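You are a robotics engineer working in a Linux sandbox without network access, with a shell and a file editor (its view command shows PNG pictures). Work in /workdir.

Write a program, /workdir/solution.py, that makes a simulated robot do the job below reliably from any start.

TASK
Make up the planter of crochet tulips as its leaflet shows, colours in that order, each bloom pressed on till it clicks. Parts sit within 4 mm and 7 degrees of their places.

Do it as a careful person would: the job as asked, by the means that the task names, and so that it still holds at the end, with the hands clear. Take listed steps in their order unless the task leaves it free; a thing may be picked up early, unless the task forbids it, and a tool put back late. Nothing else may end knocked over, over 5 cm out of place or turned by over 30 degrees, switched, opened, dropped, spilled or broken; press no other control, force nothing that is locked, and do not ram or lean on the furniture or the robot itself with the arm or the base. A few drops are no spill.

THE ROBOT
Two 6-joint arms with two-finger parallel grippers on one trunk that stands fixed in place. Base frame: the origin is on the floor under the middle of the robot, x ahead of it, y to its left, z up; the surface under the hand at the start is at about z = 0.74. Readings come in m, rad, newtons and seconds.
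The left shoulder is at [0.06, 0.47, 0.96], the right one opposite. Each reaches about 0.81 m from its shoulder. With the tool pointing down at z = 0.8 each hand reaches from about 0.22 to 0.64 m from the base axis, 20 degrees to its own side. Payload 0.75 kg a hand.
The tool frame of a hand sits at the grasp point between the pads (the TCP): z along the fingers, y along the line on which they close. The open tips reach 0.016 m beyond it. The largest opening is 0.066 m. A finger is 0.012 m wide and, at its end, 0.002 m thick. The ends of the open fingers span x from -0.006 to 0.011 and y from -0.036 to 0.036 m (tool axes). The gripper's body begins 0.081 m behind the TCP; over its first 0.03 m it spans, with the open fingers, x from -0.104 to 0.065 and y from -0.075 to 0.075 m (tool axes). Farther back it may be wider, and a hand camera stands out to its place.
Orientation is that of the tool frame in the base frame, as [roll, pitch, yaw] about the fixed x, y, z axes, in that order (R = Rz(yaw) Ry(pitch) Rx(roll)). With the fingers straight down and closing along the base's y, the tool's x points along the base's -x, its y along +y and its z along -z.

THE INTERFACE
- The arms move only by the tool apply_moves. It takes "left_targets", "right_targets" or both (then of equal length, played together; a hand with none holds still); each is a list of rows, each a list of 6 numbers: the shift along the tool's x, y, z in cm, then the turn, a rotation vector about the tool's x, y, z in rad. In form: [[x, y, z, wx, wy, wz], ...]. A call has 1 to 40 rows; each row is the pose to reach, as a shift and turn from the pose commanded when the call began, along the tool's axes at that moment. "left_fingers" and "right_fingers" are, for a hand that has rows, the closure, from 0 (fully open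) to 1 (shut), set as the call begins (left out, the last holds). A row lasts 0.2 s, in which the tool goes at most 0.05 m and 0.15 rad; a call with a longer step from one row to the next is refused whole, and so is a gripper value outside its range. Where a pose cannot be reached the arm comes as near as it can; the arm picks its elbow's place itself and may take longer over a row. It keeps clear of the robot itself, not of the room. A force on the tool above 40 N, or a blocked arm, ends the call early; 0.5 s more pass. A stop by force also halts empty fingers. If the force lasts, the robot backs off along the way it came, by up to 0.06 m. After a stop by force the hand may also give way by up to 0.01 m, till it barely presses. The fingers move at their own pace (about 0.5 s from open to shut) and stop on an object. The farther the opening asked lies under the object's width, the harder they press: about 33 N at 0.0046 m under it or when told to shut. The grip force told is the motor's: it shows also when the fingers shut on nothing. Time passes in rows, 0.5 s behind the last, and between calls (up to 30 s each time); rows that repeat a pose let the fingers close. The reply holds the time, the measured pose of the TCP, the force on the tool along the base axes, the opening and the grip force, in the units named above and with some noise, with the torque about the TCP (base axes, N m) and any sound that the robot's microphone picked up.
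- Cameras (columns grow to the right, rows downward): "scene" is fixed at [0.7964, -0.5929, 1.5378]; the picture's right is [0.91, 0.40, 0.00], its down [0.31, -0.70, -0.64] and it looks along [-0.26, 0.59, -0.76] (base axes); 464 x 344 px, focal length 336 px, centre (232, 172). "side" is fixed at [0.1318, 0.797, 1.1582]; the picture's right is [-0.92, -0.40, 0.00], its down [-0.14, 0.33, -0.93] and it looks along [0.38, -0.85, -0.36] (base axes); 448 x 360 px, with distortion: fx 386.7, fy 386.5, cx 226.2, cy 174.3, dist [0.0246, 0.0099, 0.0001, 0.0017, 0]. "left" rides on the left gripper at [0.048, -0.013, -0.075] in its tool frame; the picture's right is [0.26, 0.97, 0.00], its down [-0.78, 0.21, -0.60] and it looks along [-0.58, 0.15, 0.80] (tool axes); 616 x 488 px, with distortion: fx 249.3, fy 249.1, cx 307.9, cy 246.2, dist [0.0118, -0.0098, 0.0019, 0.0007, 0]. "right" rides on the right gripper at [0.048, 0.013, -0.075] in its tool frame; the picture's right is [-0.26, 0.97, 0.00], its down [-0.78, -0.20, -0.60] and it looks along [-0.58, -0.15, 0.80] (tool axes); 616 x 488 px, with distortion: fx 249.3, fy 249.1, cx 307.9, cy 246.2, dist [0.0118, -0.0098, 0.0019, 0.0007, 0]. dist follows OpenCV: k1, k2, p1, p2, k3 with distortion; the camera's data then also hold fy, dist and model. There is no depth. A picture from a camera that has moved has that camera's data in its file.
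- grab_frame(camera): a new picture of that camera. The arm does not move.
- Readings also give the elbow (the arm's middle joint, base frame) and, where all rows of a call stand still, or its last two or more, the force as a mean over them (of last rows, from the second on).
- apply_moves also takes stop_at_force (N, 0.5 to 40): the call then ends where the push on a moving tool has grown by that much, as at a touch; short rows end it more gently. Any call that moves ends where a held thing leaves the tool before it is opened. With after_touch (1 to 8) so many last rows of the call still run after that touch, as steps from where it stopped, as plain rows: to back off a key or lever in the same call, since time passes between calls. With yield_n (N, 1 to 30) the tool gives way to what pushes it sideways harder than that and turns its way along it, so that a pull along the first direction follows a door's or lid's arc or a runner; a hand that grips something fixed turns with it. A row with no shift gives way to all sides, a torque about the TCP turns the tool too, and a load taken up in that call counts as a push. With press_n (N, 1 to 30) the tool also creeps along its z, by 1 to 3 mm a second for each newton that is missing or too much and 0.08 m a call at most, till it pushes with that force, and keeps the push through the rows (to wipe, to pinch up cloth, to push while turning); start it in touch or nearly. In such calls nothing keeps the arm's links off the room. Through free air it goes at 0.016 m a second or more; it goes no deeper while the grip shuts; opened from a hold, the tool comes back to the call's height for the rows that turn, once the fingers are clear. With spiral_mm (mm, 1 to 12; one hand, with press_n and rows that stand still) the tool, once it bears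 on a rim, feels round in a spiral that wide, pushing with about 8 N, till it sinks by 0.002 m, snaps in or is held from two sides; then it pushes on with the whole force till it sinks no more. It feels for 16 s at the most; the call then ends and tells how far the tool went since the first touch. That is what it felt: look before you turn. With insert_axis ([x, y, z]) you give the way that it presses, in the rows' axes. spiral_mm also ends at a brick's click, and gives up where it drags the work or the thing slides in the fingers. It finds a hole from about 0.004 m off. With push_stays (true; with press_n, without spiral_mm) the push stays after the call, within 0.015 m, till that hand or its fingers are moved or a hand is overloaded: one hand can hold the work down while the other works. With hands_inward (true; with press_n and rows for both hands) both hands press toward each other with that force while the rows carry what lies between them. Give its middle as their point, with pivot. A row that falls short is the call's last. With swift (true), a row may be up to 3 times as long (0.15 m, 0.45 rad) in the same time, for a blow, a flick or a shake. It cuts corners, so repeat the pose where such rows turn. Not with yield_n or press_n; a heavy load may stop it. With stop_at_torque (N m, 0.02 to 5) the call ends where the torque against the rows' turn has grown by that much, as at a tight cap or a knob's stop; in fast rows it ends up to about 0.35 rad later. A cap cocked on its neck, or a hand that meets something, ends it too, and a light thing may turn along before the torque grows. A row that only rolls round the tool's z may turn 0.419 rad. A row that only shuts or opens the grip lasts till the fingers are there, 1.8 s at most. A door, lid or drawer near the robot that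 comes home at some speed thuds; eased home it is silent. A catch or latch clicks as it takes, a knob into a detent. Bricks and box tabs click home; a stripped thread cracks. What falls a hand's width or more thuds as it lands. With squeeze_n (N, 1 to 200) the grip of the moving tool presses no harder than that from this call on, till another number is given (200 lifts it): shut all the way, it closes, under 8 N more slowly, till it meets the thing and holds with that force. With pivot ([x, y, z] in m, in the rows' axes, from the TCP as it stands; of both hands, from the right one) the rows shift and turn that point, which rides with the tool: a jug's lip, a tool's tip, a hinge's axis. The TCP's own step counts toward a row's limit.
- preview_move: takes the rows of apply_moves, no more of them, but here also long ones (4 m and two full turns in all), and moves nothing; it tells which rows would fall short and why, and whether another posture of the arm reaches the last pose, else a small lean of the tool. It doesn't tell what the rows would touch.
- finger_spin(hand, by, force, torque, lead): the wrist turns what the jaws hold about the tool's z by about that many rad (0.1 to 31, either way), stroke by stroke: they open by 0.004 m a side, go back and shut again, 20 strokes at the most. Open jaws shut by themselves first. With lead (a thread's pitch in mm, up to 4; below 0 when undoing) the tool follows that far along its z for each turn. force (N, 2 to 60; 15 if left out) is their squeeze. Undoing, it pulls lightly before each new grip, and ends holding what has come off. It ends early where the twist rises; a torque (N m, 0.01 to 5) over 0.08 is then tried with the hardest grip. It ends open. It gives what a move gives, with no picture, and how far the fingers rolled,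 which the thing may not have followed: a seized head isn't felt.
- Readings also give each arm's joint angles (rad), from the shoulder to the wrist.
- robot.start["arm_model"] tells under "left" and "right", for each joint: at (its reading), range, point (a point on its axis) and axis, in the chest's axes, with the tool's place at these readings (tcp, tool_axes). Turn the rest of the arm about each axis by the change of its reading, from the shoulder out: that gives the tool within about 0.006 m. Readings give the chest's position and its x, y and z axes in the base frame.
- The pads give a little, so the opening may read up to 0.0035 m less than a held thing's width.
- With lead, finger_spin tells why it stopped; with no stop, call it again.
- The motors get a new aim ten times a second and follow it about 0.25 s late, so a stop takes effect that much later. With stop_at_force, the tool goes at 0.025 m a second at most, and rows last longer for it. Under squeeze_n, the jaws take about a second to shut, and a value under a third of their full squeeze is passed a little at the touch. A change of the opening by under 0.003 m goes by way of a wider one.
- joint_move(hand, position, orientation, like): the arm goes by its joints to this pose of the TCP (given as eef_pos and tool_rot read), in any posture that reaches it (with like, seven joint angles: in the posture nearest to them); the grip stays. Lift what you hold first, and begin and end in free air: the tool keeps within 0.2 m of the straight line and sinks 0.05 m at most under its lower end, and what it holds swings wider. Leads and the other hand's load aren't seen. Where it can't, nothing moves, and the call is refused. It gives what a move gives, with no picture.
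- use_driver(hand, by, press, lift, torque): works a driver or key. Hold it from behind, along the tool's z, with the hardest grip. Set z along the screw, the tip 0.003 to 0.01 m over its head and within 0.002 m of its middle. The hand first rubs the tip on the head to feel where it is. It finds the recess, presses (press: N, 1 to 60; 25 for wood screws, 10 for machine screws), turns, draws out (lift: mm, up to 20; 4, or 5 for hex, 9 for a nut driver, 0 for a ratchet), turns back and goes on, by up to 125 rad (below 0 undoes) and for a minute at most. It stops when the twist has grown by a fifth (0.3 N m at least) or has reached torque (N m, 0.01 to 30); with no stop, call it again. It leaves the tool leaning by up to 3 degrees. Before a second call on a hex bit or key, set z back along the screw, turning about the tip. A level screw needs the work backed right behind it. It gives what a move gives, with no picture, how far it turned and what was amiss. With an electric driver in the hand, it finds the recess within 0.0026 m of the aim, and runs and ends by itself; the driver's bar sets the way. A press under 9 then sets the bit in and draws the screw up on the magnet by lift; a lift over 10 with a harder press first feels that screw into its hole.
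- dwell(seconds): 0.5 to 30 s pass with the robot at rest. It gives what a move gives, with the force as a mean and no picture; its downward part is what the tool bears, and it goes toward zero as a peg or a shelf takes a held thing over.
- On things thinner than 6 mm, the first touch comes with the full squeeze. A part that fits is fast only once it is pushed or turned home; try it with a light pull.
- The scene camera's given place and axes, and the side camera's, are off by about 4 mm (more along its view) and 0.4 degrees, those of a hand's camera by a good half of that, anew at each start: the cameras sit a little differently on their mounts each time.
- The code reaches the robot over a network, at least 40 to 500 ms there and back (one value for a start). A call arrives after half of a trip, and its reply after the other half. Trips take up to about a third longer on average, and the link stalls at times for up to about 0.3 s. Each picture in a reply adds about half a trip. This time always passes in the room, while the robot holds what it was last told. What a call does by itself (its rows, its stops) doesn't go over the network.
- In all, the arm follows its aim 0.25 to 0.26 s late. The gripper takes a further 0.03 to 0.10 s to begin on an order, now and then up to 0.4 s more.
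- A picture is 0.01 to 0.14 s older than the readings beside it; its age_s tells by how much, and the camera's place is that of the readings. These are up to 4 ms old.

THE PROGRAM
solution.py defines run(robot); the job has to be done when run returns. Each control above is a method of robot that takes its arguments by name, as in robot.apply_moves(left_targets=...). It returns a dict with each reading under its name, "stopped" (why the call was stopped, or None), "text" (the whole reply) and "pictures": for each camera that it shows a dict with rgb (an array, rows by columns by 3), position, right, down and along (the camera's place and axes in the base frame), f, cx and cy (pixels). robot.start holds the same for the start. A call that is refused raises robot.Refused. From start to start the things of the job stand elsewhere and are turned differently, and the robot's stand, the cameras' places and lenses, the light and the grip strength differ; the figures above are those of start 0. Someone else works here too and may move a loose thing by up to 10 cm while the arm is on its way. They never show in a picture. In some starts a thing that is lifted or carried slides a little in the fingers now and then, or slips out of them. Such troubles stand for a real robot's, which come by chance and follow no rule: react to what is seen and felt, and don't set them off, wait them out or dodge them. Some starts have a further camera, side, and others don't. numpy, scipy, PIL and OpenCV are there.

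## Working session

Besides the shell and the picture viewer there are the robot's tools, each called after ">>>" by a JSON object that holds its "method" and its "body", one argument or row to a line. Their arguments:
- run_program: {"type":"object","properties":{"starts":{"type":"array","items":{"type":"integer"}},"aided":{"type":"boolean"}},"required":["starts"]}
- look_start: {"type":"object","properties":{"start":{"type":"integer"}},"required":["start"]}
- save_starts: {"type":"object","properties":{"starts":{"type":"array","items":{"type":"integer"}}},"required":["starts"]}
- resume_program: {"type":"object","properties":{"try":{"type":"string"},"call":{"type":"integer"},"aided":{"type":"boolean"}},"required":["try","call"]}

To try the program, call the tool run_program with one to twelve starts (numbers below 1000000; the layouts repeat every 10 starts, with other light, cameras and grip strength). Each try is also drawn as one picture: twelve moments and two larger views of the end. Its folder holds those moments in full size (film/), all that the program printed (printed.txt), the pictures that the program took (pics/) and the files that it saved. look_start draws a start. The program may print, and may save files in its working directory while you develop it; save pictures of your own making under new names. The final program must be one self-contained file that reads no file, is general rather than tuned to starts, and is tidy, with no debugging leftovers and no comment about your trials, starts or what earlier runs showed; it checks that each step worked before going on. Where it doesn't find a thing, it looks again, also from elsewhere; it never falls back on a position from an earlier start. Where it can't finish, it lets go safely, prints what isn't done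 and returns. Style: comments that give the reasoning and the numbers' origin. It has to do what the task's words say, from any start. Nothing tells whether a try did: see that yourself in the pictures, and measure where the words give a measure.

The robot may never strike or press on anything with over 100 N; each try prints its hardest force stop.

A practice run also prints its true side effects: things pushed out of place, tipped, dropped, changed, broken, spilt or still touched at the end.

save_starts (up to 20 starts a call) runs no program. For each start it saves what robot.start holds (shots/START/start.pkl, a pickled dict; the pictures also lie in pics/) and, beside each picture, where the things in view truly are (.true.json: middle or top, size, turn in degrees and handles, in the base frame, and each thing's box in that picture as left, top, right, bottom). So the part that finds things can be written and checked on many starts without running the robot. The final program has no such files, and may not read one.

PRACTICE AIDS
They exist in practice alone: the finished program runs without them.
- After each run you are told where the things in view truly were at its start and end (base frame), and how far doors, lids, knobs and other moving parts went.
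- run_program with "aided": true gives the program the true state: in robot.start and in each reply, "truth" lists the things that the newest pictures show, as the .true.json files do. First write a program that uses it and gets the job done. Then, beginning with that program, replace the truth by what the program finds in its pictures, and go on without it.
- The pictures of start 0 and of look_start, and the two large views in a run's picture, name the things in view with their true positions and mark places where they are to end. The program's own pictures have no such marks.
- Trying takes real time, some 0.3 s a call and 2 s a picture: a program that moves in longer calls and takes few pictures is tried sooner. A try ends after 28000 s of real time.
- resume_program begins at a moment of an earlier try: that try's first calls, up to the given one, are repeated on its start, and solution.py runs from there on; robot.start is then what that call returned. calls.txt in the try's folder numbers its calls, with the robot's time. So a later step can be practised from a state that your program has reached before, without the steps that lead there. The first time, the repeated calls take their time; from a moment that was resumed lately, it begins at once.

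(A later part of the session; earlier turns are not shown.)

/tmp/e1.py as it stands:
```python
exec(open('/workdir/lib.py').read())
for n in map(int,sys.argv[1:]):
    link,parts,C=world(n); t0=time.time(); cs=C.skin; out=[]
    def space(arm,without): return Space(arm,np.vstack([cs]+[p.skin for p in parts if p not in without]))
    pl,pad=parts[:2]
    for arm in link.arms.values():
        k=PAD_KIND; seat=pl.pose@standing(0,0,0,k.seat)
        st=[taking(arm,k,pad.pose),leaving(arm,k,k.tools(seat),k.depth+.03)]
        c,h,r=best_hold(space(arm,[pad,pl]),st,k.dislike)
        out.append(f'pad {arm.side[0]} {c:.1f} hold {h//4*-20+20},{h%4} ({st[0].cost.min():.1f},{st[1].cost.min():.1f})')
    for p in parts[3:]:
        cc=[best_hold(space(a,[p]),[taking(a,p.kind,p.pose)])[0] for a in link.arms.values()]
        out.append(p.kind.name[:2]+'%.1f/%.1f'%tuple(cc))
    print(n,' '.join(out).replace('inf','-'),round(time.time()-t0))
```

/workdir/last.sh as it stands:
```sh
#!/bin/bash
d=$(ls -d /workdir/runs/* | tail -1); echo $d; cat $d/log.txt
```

```bash
cd /workdir; wc -l src/*.py dev/*.py lib.py; cat build.py; cat dev/h.py; cat dev/e1.py; ./last.sh | head -80; ls runs/034_start1
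```

```text
   290 src/10_kinematics.py
    44 src/15_colours.py
   135 src/17_shapes.py
   225 src/20_calibration.py
   240 src/30_arm.py
   130 src/40_fitting.py
    91 src/42_kinds.py
   123 src/45_finding.py
   187 src/50_planning.py
   146 src/60_bench.py
    63 dev/anch.py
    43 dev/anch0.py
    44 dev/ba_test.py
    38 dev/base0.py
     9 dev/cal_all.py
     5 dev/e1.py
    15 dev/e10.py
    22 dev/e11.py
    25 dev/e2.py
    18 dev/e3.py
    36 dev/e4.py
    24 dev/e5.py
    10 dev/e6.py
    19 dev/e7.py
    23 dev/e8.py
    26 dev/e9.py
    51 dev/fit.py
    15 dev/g1.py
    57 dev/h.py
    19 dev/kin0.py
    18 dev/lay.py
    19 dev/mkworld.py
    18 dev/s1.py
    69 dev/sfm.py
    31 dev/shapefit.py
    10 dev/t.py
    18 dev/t6.py
    19 dev/t_cal.py
    12 dev/t_id.py
    11 dev/z.py
    45 lib.py
  2443 total
#!/usr/bin/env python3
import sys,glob
s=''.join(open(f).read() for f in sorted(glob.glob('/workdir/src/*.py')))
for f in sys.argv[1:]: s+='\n\n'+open(f).read()
open('/workdir/solution.py','w').write(s.rstrip('\n')+'\n')
compile(s,'solution.py','exec')
# ---- dev harness ----
import pickle,time,types,glob,os
np.set_printoptions(precision=1,suppress=True,linewidth=170)
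DEV=types.SimpleNamespace(calls=0,views=[],truth=[],start=None,t=0,log=open('log.txt','w'),bench=None)
_call=Link.call
def _logged(self,name,**k):
    DEV.calls+=1
    r=_call(self,name,**k)
    if r.get('truth'): DEV.truth=r['truth']
    DEV.t=r.get('time_s',DEV.t); DEV.last=r
    odd=[l for l in r['text'].splitlines() if l.startswith('heard')]+([r['stopped']] if r['stopped'] else [])
    if odd: log('  !',name,odd)
    return r
Link.call=_logged
def log(*a): print(f'[{DEV.calls} {DEV.t:.0f}s]',*a,file=DEV.log,flush=True)
_look=Arm.look
def _looked(self):
    v=_look(self); v.call=DEV.calls; v.truth=DEV.truth; v.n=len(DEV.views); DEV.views.append(v); return v
Arm.look=_looked
def P2(p): return None if p is None else (np.array(p.p),np.array(p.R))
def dump_views():
    pickle.dump(dict(start=DEV.start,state=state(DEV.bench),views=[dict(rgb=v.rgb,side=v.arm.side,q=v.q,opening=v.opening,oq=v.other[1:],lens=v.lens,distortion=v.distortion,focal=v.focal,pose=P2(v.pose),call=v.call,truth=v.truth,fits=getattr(v,'fits',[])) for v in DEV.views]),open('views.pkl','wb'))
SHAPES=dict(PLANTER=PLANTER,PAD=PAD,EYELETS=EYELETS,RACK=RACK,STEM=STEM,LEAVES=LEAVES,TOADSTOOL=TOADSTOOL,**BLOOMS)
def shname(s): return next((k for k,x in SHAPES.items() if x is s),'?')
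_fit=fit
def fit(guesses,views,reach=8*MM):
    before=[g.pose for g in guesses]; _fit(guesses,views,reach)
    if len(views)<=4 and not getattr(DEV,'quiet',0):
        rec=[(shname(g.shape),P2(g.pose),P2(b),g.spread,P2(g.frame),g.floor,[(shname(r.kind.shape),P2(r.pose)) for r in g.rivals]) for g,b in zip(guesses,before)]
        for v in views: v.fits=getattr(v,'fits',[])+[rec]
        log('  fit',[v.n for v in views],*[f"{shname(g.shape)} a{g.agreement:.2f} s{g.shown/MM:.0f} d{(g.pose.p-b.p)/MM} r{rotvec_of(g.pose.R@b.R.T)/DEG} q{g.doubt(np.zeros(3))/MM:.1f}" for g,b in zip(guesses,before)])
_find=Slices.find
def _quiet_find(self,*a):
    DEV.quiet=1; r=_find(self,*a); DEV.quiet=0; log('  find',a[0].name,len(self.views),[(round(g.agreement,2),(g.pose.p/MM).round().tolist(),round(g.pose.R[2,2],2)) for g in r]); return r
Slices.find=_quiet_find
def state(b):
    return dict(calls=DEV.calls,arms=[dict({k:getattr(a,k,None) for k in('trim','aim','aim_known','grey','finger_pixels')},errors=a.chain.errors,anchor=P2(a.chain.anchor),grip=P2(a.grip),held=b.parts.index(a.held) if a.held else None) for a in b.arms],
        parts=[(P2(p.pose),p.fitted) for p in b.parts],seen=b.clutter.seen_through.astype(np.uint8),extra=b.dev_state() if hasattr(b,'dev_state') else None)
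def checkpoint(b,tag=''):
    pickle.dump(dict(start=DEV.start,state=state(b)),open(f'ck{DEV.calls}.pkl','wb')); log('CHECKPOINT',DEV.calls,tag)
def restore(b,s):
    for a,d in zip(b.arms,s['arms']):
        for k in('trim','aim','aim_known','grey','finger_pixels'): setattr(a,k,d[k])
        a.chain.errors=d['errors']; a.chain.anchor=Pose(*d['anchor']); a.grip=d['grip'] and Pose(*d['grip']); a.held=None if d['held'] is None else b.parts[d['held']]
    for p,(pose,f) in zip(b.parts,s['parts']): p.pose=pose and Pose(*pose); p.fitted=f
    b.clutter.seen_through=s['seen'].astype(int)
def begin(robot,cls,ck=None):
    if ck:
        d=pickle.load(open(glob.glob('/workdir/runs/'+ck)[0],'rb')); DEV.start=d['start']; b=cls(types.SimpleNamespace(start=d['start'])); b.link.robot=robot; restore(b,d['state']); DEV.calls=d['state']['calls']
        if d['state']['extra'] is not None: b.dev_restore(d['state']['extra'])
        b.link.call('dwell',seconds=0.5)
    else:
        DEV.start={k:v for k,v in robot.start.items() if k!='truth'}; b=cls(robot)
    DEV.bench=b; return b
def tr(*names):
    for t in DEV.truth:
        if any(n in t['name'] for n in names): log('   truth',t['name'],t['centre'],'yaw',t['yaw'],'tilt',t['tilt'],t['foot_top_z'])
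def run(robot):
    b=begin(robot,Bench)
    b.survey(); checkpoint(b,'survey')
    for p in b.parts: log(p.kind.name,p.pose and (p.pose.p/MM,round(yaw_of(p.pose)/DEG)))
    dump_views()
/workdir/runs/034_start1
[66 118s]   find planter 30 [(np.float64(0.88), [603.0, 67.0, 737.0], np.float64(1.0))]
[66 118s]   find pad 30 [(np.float64(0.79), [487.0, 100.0, 737.0], np.float64(1.0))]
[66 118s]   find rack 30 [(np.float64(0.78), [573.0, 311.0, 736.0], np.float64(1.0))]
[66 118s]   find red bloom 30 [(np.float64(0.81), [645.0, -239.0, 736.0], np.float64(1.0))]
[66 118s]   find yellow bloom 30 [(np.float64(0.78), [408.0, -46.0, 737.0], np.float64(1.0))]
[66 118s]   find purple bloom 30 [(np.float64(0.76), [446.0, -113.0, 738.0], np.float64(1.0))]
[66 118s]   find white bloom 30 [(np.float64(0.62), [542.0, -237.0, 738.0], np.float64(1.0))]
[66 118s]   find pink bloom 30 [(np.float64(0.77), [523.0, -178.0, 737.0], np.float64(1.0))]
[66 118s]   find toadstool 30 [(np.float64(0.59), [387.0, 80.0, 740.0], np.float64(1.0))]
[66 118s]   find leaf pair 30 [(np.float64(0.91), [389.0, 312.0, 740.0], np.float64(1.0)), (np.float64(0.86), [614.0, 449.0, 738.0], np.float64(1.0)), (np.float64(0.77), [744.0, 378.0, 737.0], np.float64(1.0)), (np.float64(0.68), [450.0, 424.0, 740.0], np.float64(1.0)), (np.float64(0.51), [288.0, 411.0, 740.0], np.float64(1.0))]
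[66 118s]   find stem 30 [(np.float64(0.52), [677.0, 310.0, 742.0], np.float64(1.0)), (np.float64(0.5), [593.0, 311.0, 743.0], np.float64(1.0)), (np.float64(0.44), [635.0, 311.0, 743.0], np.float64(1.0)), (np.float64(0.42), [551.0, 311.0, 743.0], np.float64(1.0)), (np.float64(0.41), [509.0, 311.0, 743.0], np.float64(1.0))]
[66 118s] CHECKPOINT 66 survey
[66 118s] planter (array([603.2,  67.2, 739.7]), 85)
[66 118s] pad (array([487.1,  99.9, 738.7]), 84)
[66 118s] rack (array([572.7, 310.8, 738.8]), 0)
[66 118s] red bloom (array([ 644.9, -238.9,  740.3]), 7)
[66 118s] yellow bloom (array([407.4, -46.5, 739.2]), 4)
[66 118s] purple bloom (array([ 445.4, -112.7,  739.6]), -3)
[66 118s] white bloom (array([ 541.9, -237.1,  741.3]), -4)
[66 118s] pink bloom (array([ 523. , -178.4,  740. ]), 4)
[66 118s] toadstool (array([386.3,  79.9, 741. ]), 3)
[66 118s] leaf pair (array([389.4, 311.6, 740.6]), -5)
[66 118s] stem (array([677.2, 310.4, 745.4]), -6)
[66 118s] leaf pair (array([613.9, 449.4, 740.5]), 161)
[66 118s] stem (array([593.1, 310.7, 745.7]), 1)
[66 118s] leaf pair (array([743.9, 378.5, 740.8]), 158)
[66 118s] stem (array([635. , 310.6, 745.9]), -8)
[66 118s] leaf pair (array([450.4, 424.4, 740.5]), 120)
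[66 118s] stem (array([551.2, 310.6, 745.2]), 0)
[66 118s] leaf pair (array([287.4, 411.5, 740.2]), 108)
[66 118s] stem (array([509.2, 310.6, 745. ]), -2)
calls.txt
ck66.pkl
film
film.png
log.txt
pics
printed.txt
solution.py
views.pkl
```

```bash
cd /workdir; cat src/00* 2>/dev/null; cat src/10_kinematics.py src/15_colours.py
```

```text
import itertools
from dataclasses import dataclass, field
from functools import cached_property, lru_cache

import cv2
import numpy as np
from scipy import ndimage, sparse
from scipy.optimize import least_squares, linear_sum_assignment
from scipy.spatial import ConvexHull, cKDTree
from scipy.spatial.transform import Rotation

# ----------------------------------------------------------------------------
# Geometry helpers. Lengths are in m and angles in rad, in the base frame.
# ----------------------------------------------------------------------------

MM = 1e-3
DEG = np.pi / 180
UP = np.array([0.0, 0.0, 1.0])
TABLE_Z = 0.74


def unit(v):
    v = np.asarray(v, float)
    return v / np.maximum(np.linalg.norm(v, axis=-1, keepdims=True), 1e-12)


def length(v):
    return np.linalg.norm(v, axis=-1)


def wrap(angle, period=2 * np.pi):
    return (angle + period / 2) % period - period / 2


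def turn(rotvec):
    return Rotation.from_rotvec(rotvec).as_matrix()


def rotvec_of(R):
    return Rotation.from_matrix(R).as_rotvec()


def about(axis, angle):
    """Rotations about the x, y or z axis (0, 1, 2), for any array of angles."""
    c, s = np.cos(angle), np.sin(angle)
    i, j = (axis + 1) % 3, (axis + 2) % 3
    R = np.zeros(np.shape(angle) + (3, 3))
    R[..., axis, axis] = 1
    R[..., i, i], R[..., j, j], R[..., j, i], R[..., i, j] = c, c, s, -s
    return R


def apply(R, v):
    return np.einsum("...ij,...j->...i", R, v)


def transposed(R):
    return np.swapaxes(R, -1, -2)


def cross_matrix(v):
    return np.cross(np.eye(3), v[..., None, :])


def swing(a, b):
    """The smallest rotation that takes direction a to direction b."""
    axis = np.cross(a, b)
    if length(axis) < 1e-9:
        axis = np.cross(a, [1.0, 0.1, 0.0])
    return turn(unit(axis) * angle_between(a, b))


def leaning(heading, tilt):
    """Tool axes: fingers down, then leant forward by tilt toward heading.

    The fingers close along a level line and the camera is on the underside,
    from where it sees the foot of a held part and what lies below it.
    """
    heading, tilt = np.broadcast_arrays(heading, tilt)
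    return about(2, heading) @ about(1, np.pi - tilt)


@dataclass
class Pose:
    """Place and axes of a frame (or of an array of frames)."""
    p: np.ndarray
    R: np.ndarray

    def __matmul__(self, other):
        return Pose(self.p + apply(self.R, other.p), self.R @ other.R)

    def __getitem__(self, index):
        return Pose(self.p[index], self.R[index])

    def inverse(self):
        return Pose(-apply(transposed(self.R), self.p), transposed(self.R))

    def place(self, points):
        """Points given in this frame, in the outer frame."""
        return np.asarray(points) @ transposed(self.R) + self.p[..., None, :] \
            if np.ndim(points) > 1 else apply(self.R, np.asarray(points, float)) + self.p

    def local(self, points):
        return (np.asarray(points) - self.p) @ self.R

    def shifted(self, shift):
        p = self.p + shift
        return Pose(p, np.broadcast_to(self.R, p.shape + (3,)))

    def nudged(self, step):
        """Shifted by step[:3] and turned about its own origin by step[3:]."""
        return Pose(self.p + step[:3], turn(step[3:]) @ self.R)

    def toward(self, goal, share):
        share = np.asarray(share, float)[..., None]
        return Pose(self.p + share * (goal.p - self.p),
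                    turn(share * rotvec_of(goal.R @ self.R.T)) @ self.R)


def standing(x, y, yaw=0.0, z=TABLE_Z):
    x, y, yaw, z = np.broadcast_arrays(x, y, yaw, z)
    return Pose(np.stack([x, y, z], -1).astype(float), about(2, yaw))


def stacked(poses, axis=0):
    return Pose(np.stack([pose.p for pose in poses], axis), np.stack([pose.R for pose in poses], axis))


def yaw_of(pose):
    return np.arctan2(pose.R[..., 1, 0], pose.R[..., 0, 0])


def angle_between(a, b):
    return np.arctan2(length(np.cross(a, b)), (a * b).sum(-1))


# ----------------------------------------------------------------------------
# The arm's kinematics, and how its readings differ from the truth
# ----------------------------------------------------------------------------

JOINTS = [0, 1, 3, 4, 5, 6]  # the third of the seven readings is a dummy

# What is unknown about an arm at each start, with its likely size. The task
# gives 2 to 6 degrees for the hand (mostly in the wrist's three joints) and a
# good half of 4 mm and 0.4 degrees for the camera's seat.
OFFSETS, FLEX, BASE_SHIFT, BASE_TILT = slice(0, 6), slice(6, 9), slice(9, 12), slice(12, 14)
CAMERA_SHIFT, CAMERA_TURN = slice(14, 17), slice(17, 20)
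ERROR_SIZES = np.r_[np.array([1.5, 1, 1.5, 4, 4, 4]) * DEG, [0.1 * DEG, 0.15 * DEG, 0.3 * DEG],
                    [4 * MM] * 3, [0.2 * DEG] * 2, [3 * MM] * 3, [0.25 * DEG] * 3]


class Chain:
    """Six joints: swivel, shoulder, elbow, forearm twist, wrist bend, roll.

    All functions take arrays of postures or poses. "Read" angles are what the
    motors report; "true" angles have the calibrated errors added.
    """

    def __init__(self, start, side):
        model = start["arm_model"][side]
        point, axis = (np.array(model[key], float)[JOINTS] for key in ("point", "axis"))
        tcp, at = np.array(model["tcp"]), np.array(model["at"])[JOINTS]
        # The left arm mirrors the right: its axial joints count the other way.
        forward = [UP, axis[1], axis[2], point[4] - point[2], axis[4], tcp - point[4]]
        self.sign = np.sign((axis * forward).sum(1))
        self.limits = np.sort(np.array(model["range"])[JOINTS] * self.sign[:, None], axis=1)
        self.shoulder = point[1] + np.round(start["chest position"], 3)
        self.upper, self.fore = length(point[2] - point[1]), length(point[4] - point[2])
        self.hand = length(tcp - point[4])
        # The upper arm is cranked: it leans by this much at a reading of zero.
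        upper = about(2, -self.sign[0] * at[0]) @ (point[2] - point[1])
        self.crank = np.arctan2(upper[0], upper[2]) - at[1]
        self.errors = np.zeros(len(ERROR_SIZES))
        self.anchor = Pose(np.zeros(3), np.eye(3))  # puts the table level at TABLE_Z
        picture = start["pictures"][side]
        axes = np.array([picture["right"], picture["down"], picture["along"]]).T
        camera = Pose(np.array(picture["position"]), Rotation.from_matrix(axes).as_matrix())
        self.nominal_mount = tool_reading(start, side).inverse() @ camera

    def links(self, q):
        """Elbow, wrist, tool pose and joint axes of the faultless arm."""
        q = np.asarray(q, float)
        swivel = about(2, q[..., 0])
        upper = swivel @ about(1, q[..., 1] + self.crank)
        fore = swivel @ about(1, q[..., 1] + q[..., 2])
        twisted = fore @ about(2, q[..., 3])
        R = twisted @ about(1, q[..., 4]) @ about(2, q[..., 5])
        elbow = self.shoulder + self.upper * upper[..., 2]
        wrist = elbow + self.fore * fore[..., 2]
        axes = np.stack([swivel[..., 2], swivel[..., 1], swivel[..., 1],
                         fore[..., 2], twisted[..., 1], R[..., 2]], axis=-2)
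        return elbow, wrist, Pose(wrist + self.hand * R[..., 2], R), axes

    def nominal(self, q):
        return self.links(q)[2]

    def _lever(self, q, links, point):
        """Speed of a point on the arm per unit speed of each joint."""
        elbow, wrist, _, axes = links
        shoulder = np.broadcast_to(self.shoulder, elbow.shape)
        pivots = np.stack([shoulder, shoulder, elbow, wrist, wrist, wrist], axis=-2)
        return np.cross(axes, point[..., None, :] - pivots)

    def jacobian(self, q):
        links = self.links(q)
        return transposed(np.concatenate([self._lever(q, links, links[2].p), links[3]], axis=-1))

    def weight_torque(self, q):
        """Gravity's torque on each joint (N m), for links of about 0.8 kg each."""
        links = elbow, wrist, tool, _ = self.links(q)
        middles = [((self.shoulder + elbow) / 2, 2), ((elbow + wrist) / 2, 3),
                   (0.6 * wrist + 0.4 * tool.p, 6)]
        return sum(-7.8 * self._lever(q, links, middle)[..., 2] * (np.arange(6) < carried_by)
                   for middle, carried_by in middles)

    def _misreading(self, q, errors):
        flex = np.zeros(6)
        flex[[1, 2, 4]] = errors[FLEX]
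        return errors[OFFSETS] + flex * self.weight_torque(q)

    def _base(self, errors):
        R = turn(np.r_[errors[BASE_TILT], 0])
        return self.anchor @ Pose(self.shoulder + errors[BASE_SHIFT] - R @ self.shoulder, R)

    def mount(self, errors=None):
        """The hand camera's pose in the tool frame."""
        errors = self.errors if errors is None else errors
        return self.nominal_mount.nudged(np.r_[errors[CAMERA_SHIFT], errors[CAMERA_TURN]])

    def tool(self, q, errors=None):
        """Where the tool truly is at these read angles."""
        errors = self.errors if errors is None else errors
        return self._base(errors) @ self.nominal(q + self._misreading(q, errors))

    def camera(self, q, errors=None):
        return self.tool(q, errors) @ self.mount(errors)

    def solve(self, pose):
        """Read angles that truly put the tool at pose."""
        true = self.solve_nominal(self._base(self.errors).inverse() @ pose)
        return true - self._misreading(true - self.errors[OFFSETS], self.errors)

    def solve_nominal(self, pose):
        """The faultless arm's posture for a pose: elbow up, wrist bend positive."""
        wrist = pose.p - self.hand * pose.R[..., 2] - self.shoulder
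        swivel = np.arctan2(wrist[..., 1], wrist[..., 0])
        a, b, c = self.upper, self.fore, length(wrist)
        bend = np.arccos(np.clip((c * c - a * a - b * b) / (2 * a * b), -1, 1))
        lean = (np.arctan2(length(wrist[..., :2]), wrist[..., 2])
                - np.arctan2(b * np.sin(bend), a + b * np.cos(bend)))
        W = transposed(about(2, swivel) @ about(1, lean + bend)) @ pose.R
        return np.stack([swivel, lean - self.crank, bend + self.crank,
                         np.arctan2(W[..., 1, 2], W[..., 0, 2]),
                         np.arccos(np.clip(W[..., 2, 2], -1, 1)),
                         np.arctan2(W[..., 2, 1], -W[..., 2, 0])], axis=-1)

    def _leeway(self, q):
        """How far (rad) a posture is from the joint stops, a straight elbow and a straight wrist."""
        least = np.minimum(q, q + self.errors[OFFSETS])
        stops = np.minimum(q - self.limits[:, 0], self.limits[:, 1] - q).min(-1)
        return np.stack([stops, least[..., 2] - self.crank, least[..., 4]], axis=-1)

    def possible(self, q):
        return (self._leeway(q) > [0.02, 0.25, 0.1]).all(-1)

    def strain(self, q):
        """0 for an easy posture, 1 at the edge of those to plan with, inf beyond it.

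        Near a straight elbow friction reads as a large force and stops the arm;
        near a straight wrist the forearm and the hand spin against each other.
        """
        edge, easy = np.array([0.12, 0.45, 0.25]), np.array([0.45, 1.0, 0.6])
        short = np.maximum(easy - self._leeway(q), 0) / (easy - edge)
        return np.where(short.max(-1) > 1, np.inf, (short ** 2).sum(-1))

    def read(self, reply, side):
        """Joint angles from a reply: the TCP is told more finely than they are."""
        coarse = self.sign * np.array(reply[side + "_joint angles"])[JOINTS]
        told, model = tool_reading(reply, side), self.nominal(coarse)
        miss = np.r_[told.p - model.p, rotvec_of(told.R @ model.R.T)]
        weight = 1 / np.array([0.1 * MM] * 3 + [0.6e-3] * 3)
        rows = np.vstack([self.jacobian(coarse) * weight[:, None], np.eye(6) / 0.7e-3])
        return coarse + np.linalg.lstsq(rows, np.r_[miss * weight, np.zeros(6)], rcond=None)[0]


def tool_reading(reply, side):
    return Pose(np.array(reply[side + "_eef_pos"], float),
                Rotation.from_euler("xyz", reply[side + "_tool_rot"]).as_matrix())




# ----------------------------------------------------------------------------
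# Colours
# ----------------------------------------------------------------------------

# Each material's range of hue (degrees), saturation and brightness, in a picture
# that is balanced so that the dark grey fingers read FINGER_GREY. The last that
# fits wins.
FINGER_GREY = 0.17
MATERIALS = {
    "other": ((-180, 180), (0, 1), (0, 9)),
    "white": ((-180, 180), (0, 0.2), (0.36, 9)),
    "dark": ((-180, 180), (0, 1), (0, 0.36)),
    "table": ((-180, -120), (0.1, 0.45), (0.3, 9)),
    "purple": ((-115, -60), (0.33, 1), (0.1, 9)),
    "pink": ((-55, -10), (0.24, 0.7), (0.25, 9)),
    "soil": ((10, 34), (0.33, 1), (0.07, 0.62)),
    "clay": ((4, 20), (0.3, 1), (0.25, 9)),
    "wood": ((27, 52), (0.22, 0.7), (0.42, 9)),
    "red": ((-12, 7), (0.56, 1), (0.15, 9)),
    "yellow": ((38, 66), (0.62, 1), (0.2, 9)),
    "green": ((68, 160), (0.28, 1), (0.09, 9)),
}
COLOUR = {name: k for k, name in enumerate([*MATERIALS, "hidden"])}


def label_colours(rgb, grey, hands):
    """The index of each pixel's material.

    grey is how this camera shows its fingers; hands masks where a hand may be.
    """
    balanced = cv2.GaussianBlur(rgb.astype(np.float32), (0, 0), 0.6) * np.float32(FINGER_GREY / grey)
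    hsv = cv2.cvtColor(balanced, cv2.COLOR_RGB2HSV)
    hsv[..., 0] = wrap(hsv[..., 0], 360)
    labels = np.zeros(rgb.shape[:2], np.uint8)
    for k, ranges in enumerate(MATERIALS.values()):
        low, high = np.array(ranges, float).T
        labels[cv2.inRange(hsv, low, high) > 0] = k
    # Where red is burnt out, white paper takes on the table's hue.
    burnt = cv2.dilate(cv2.blur(rgb[..., 0], (3, 3)), np.ones((7, 7))) > 244
    labels[burnt & (labels == COLOUR["table"])] = COLOUR["white"]
    labels[hands & (hsv[..., 2] < 0.55) & (labels <= COLOUR["table"])] = COLOUR["hidden"]
    return labels
```

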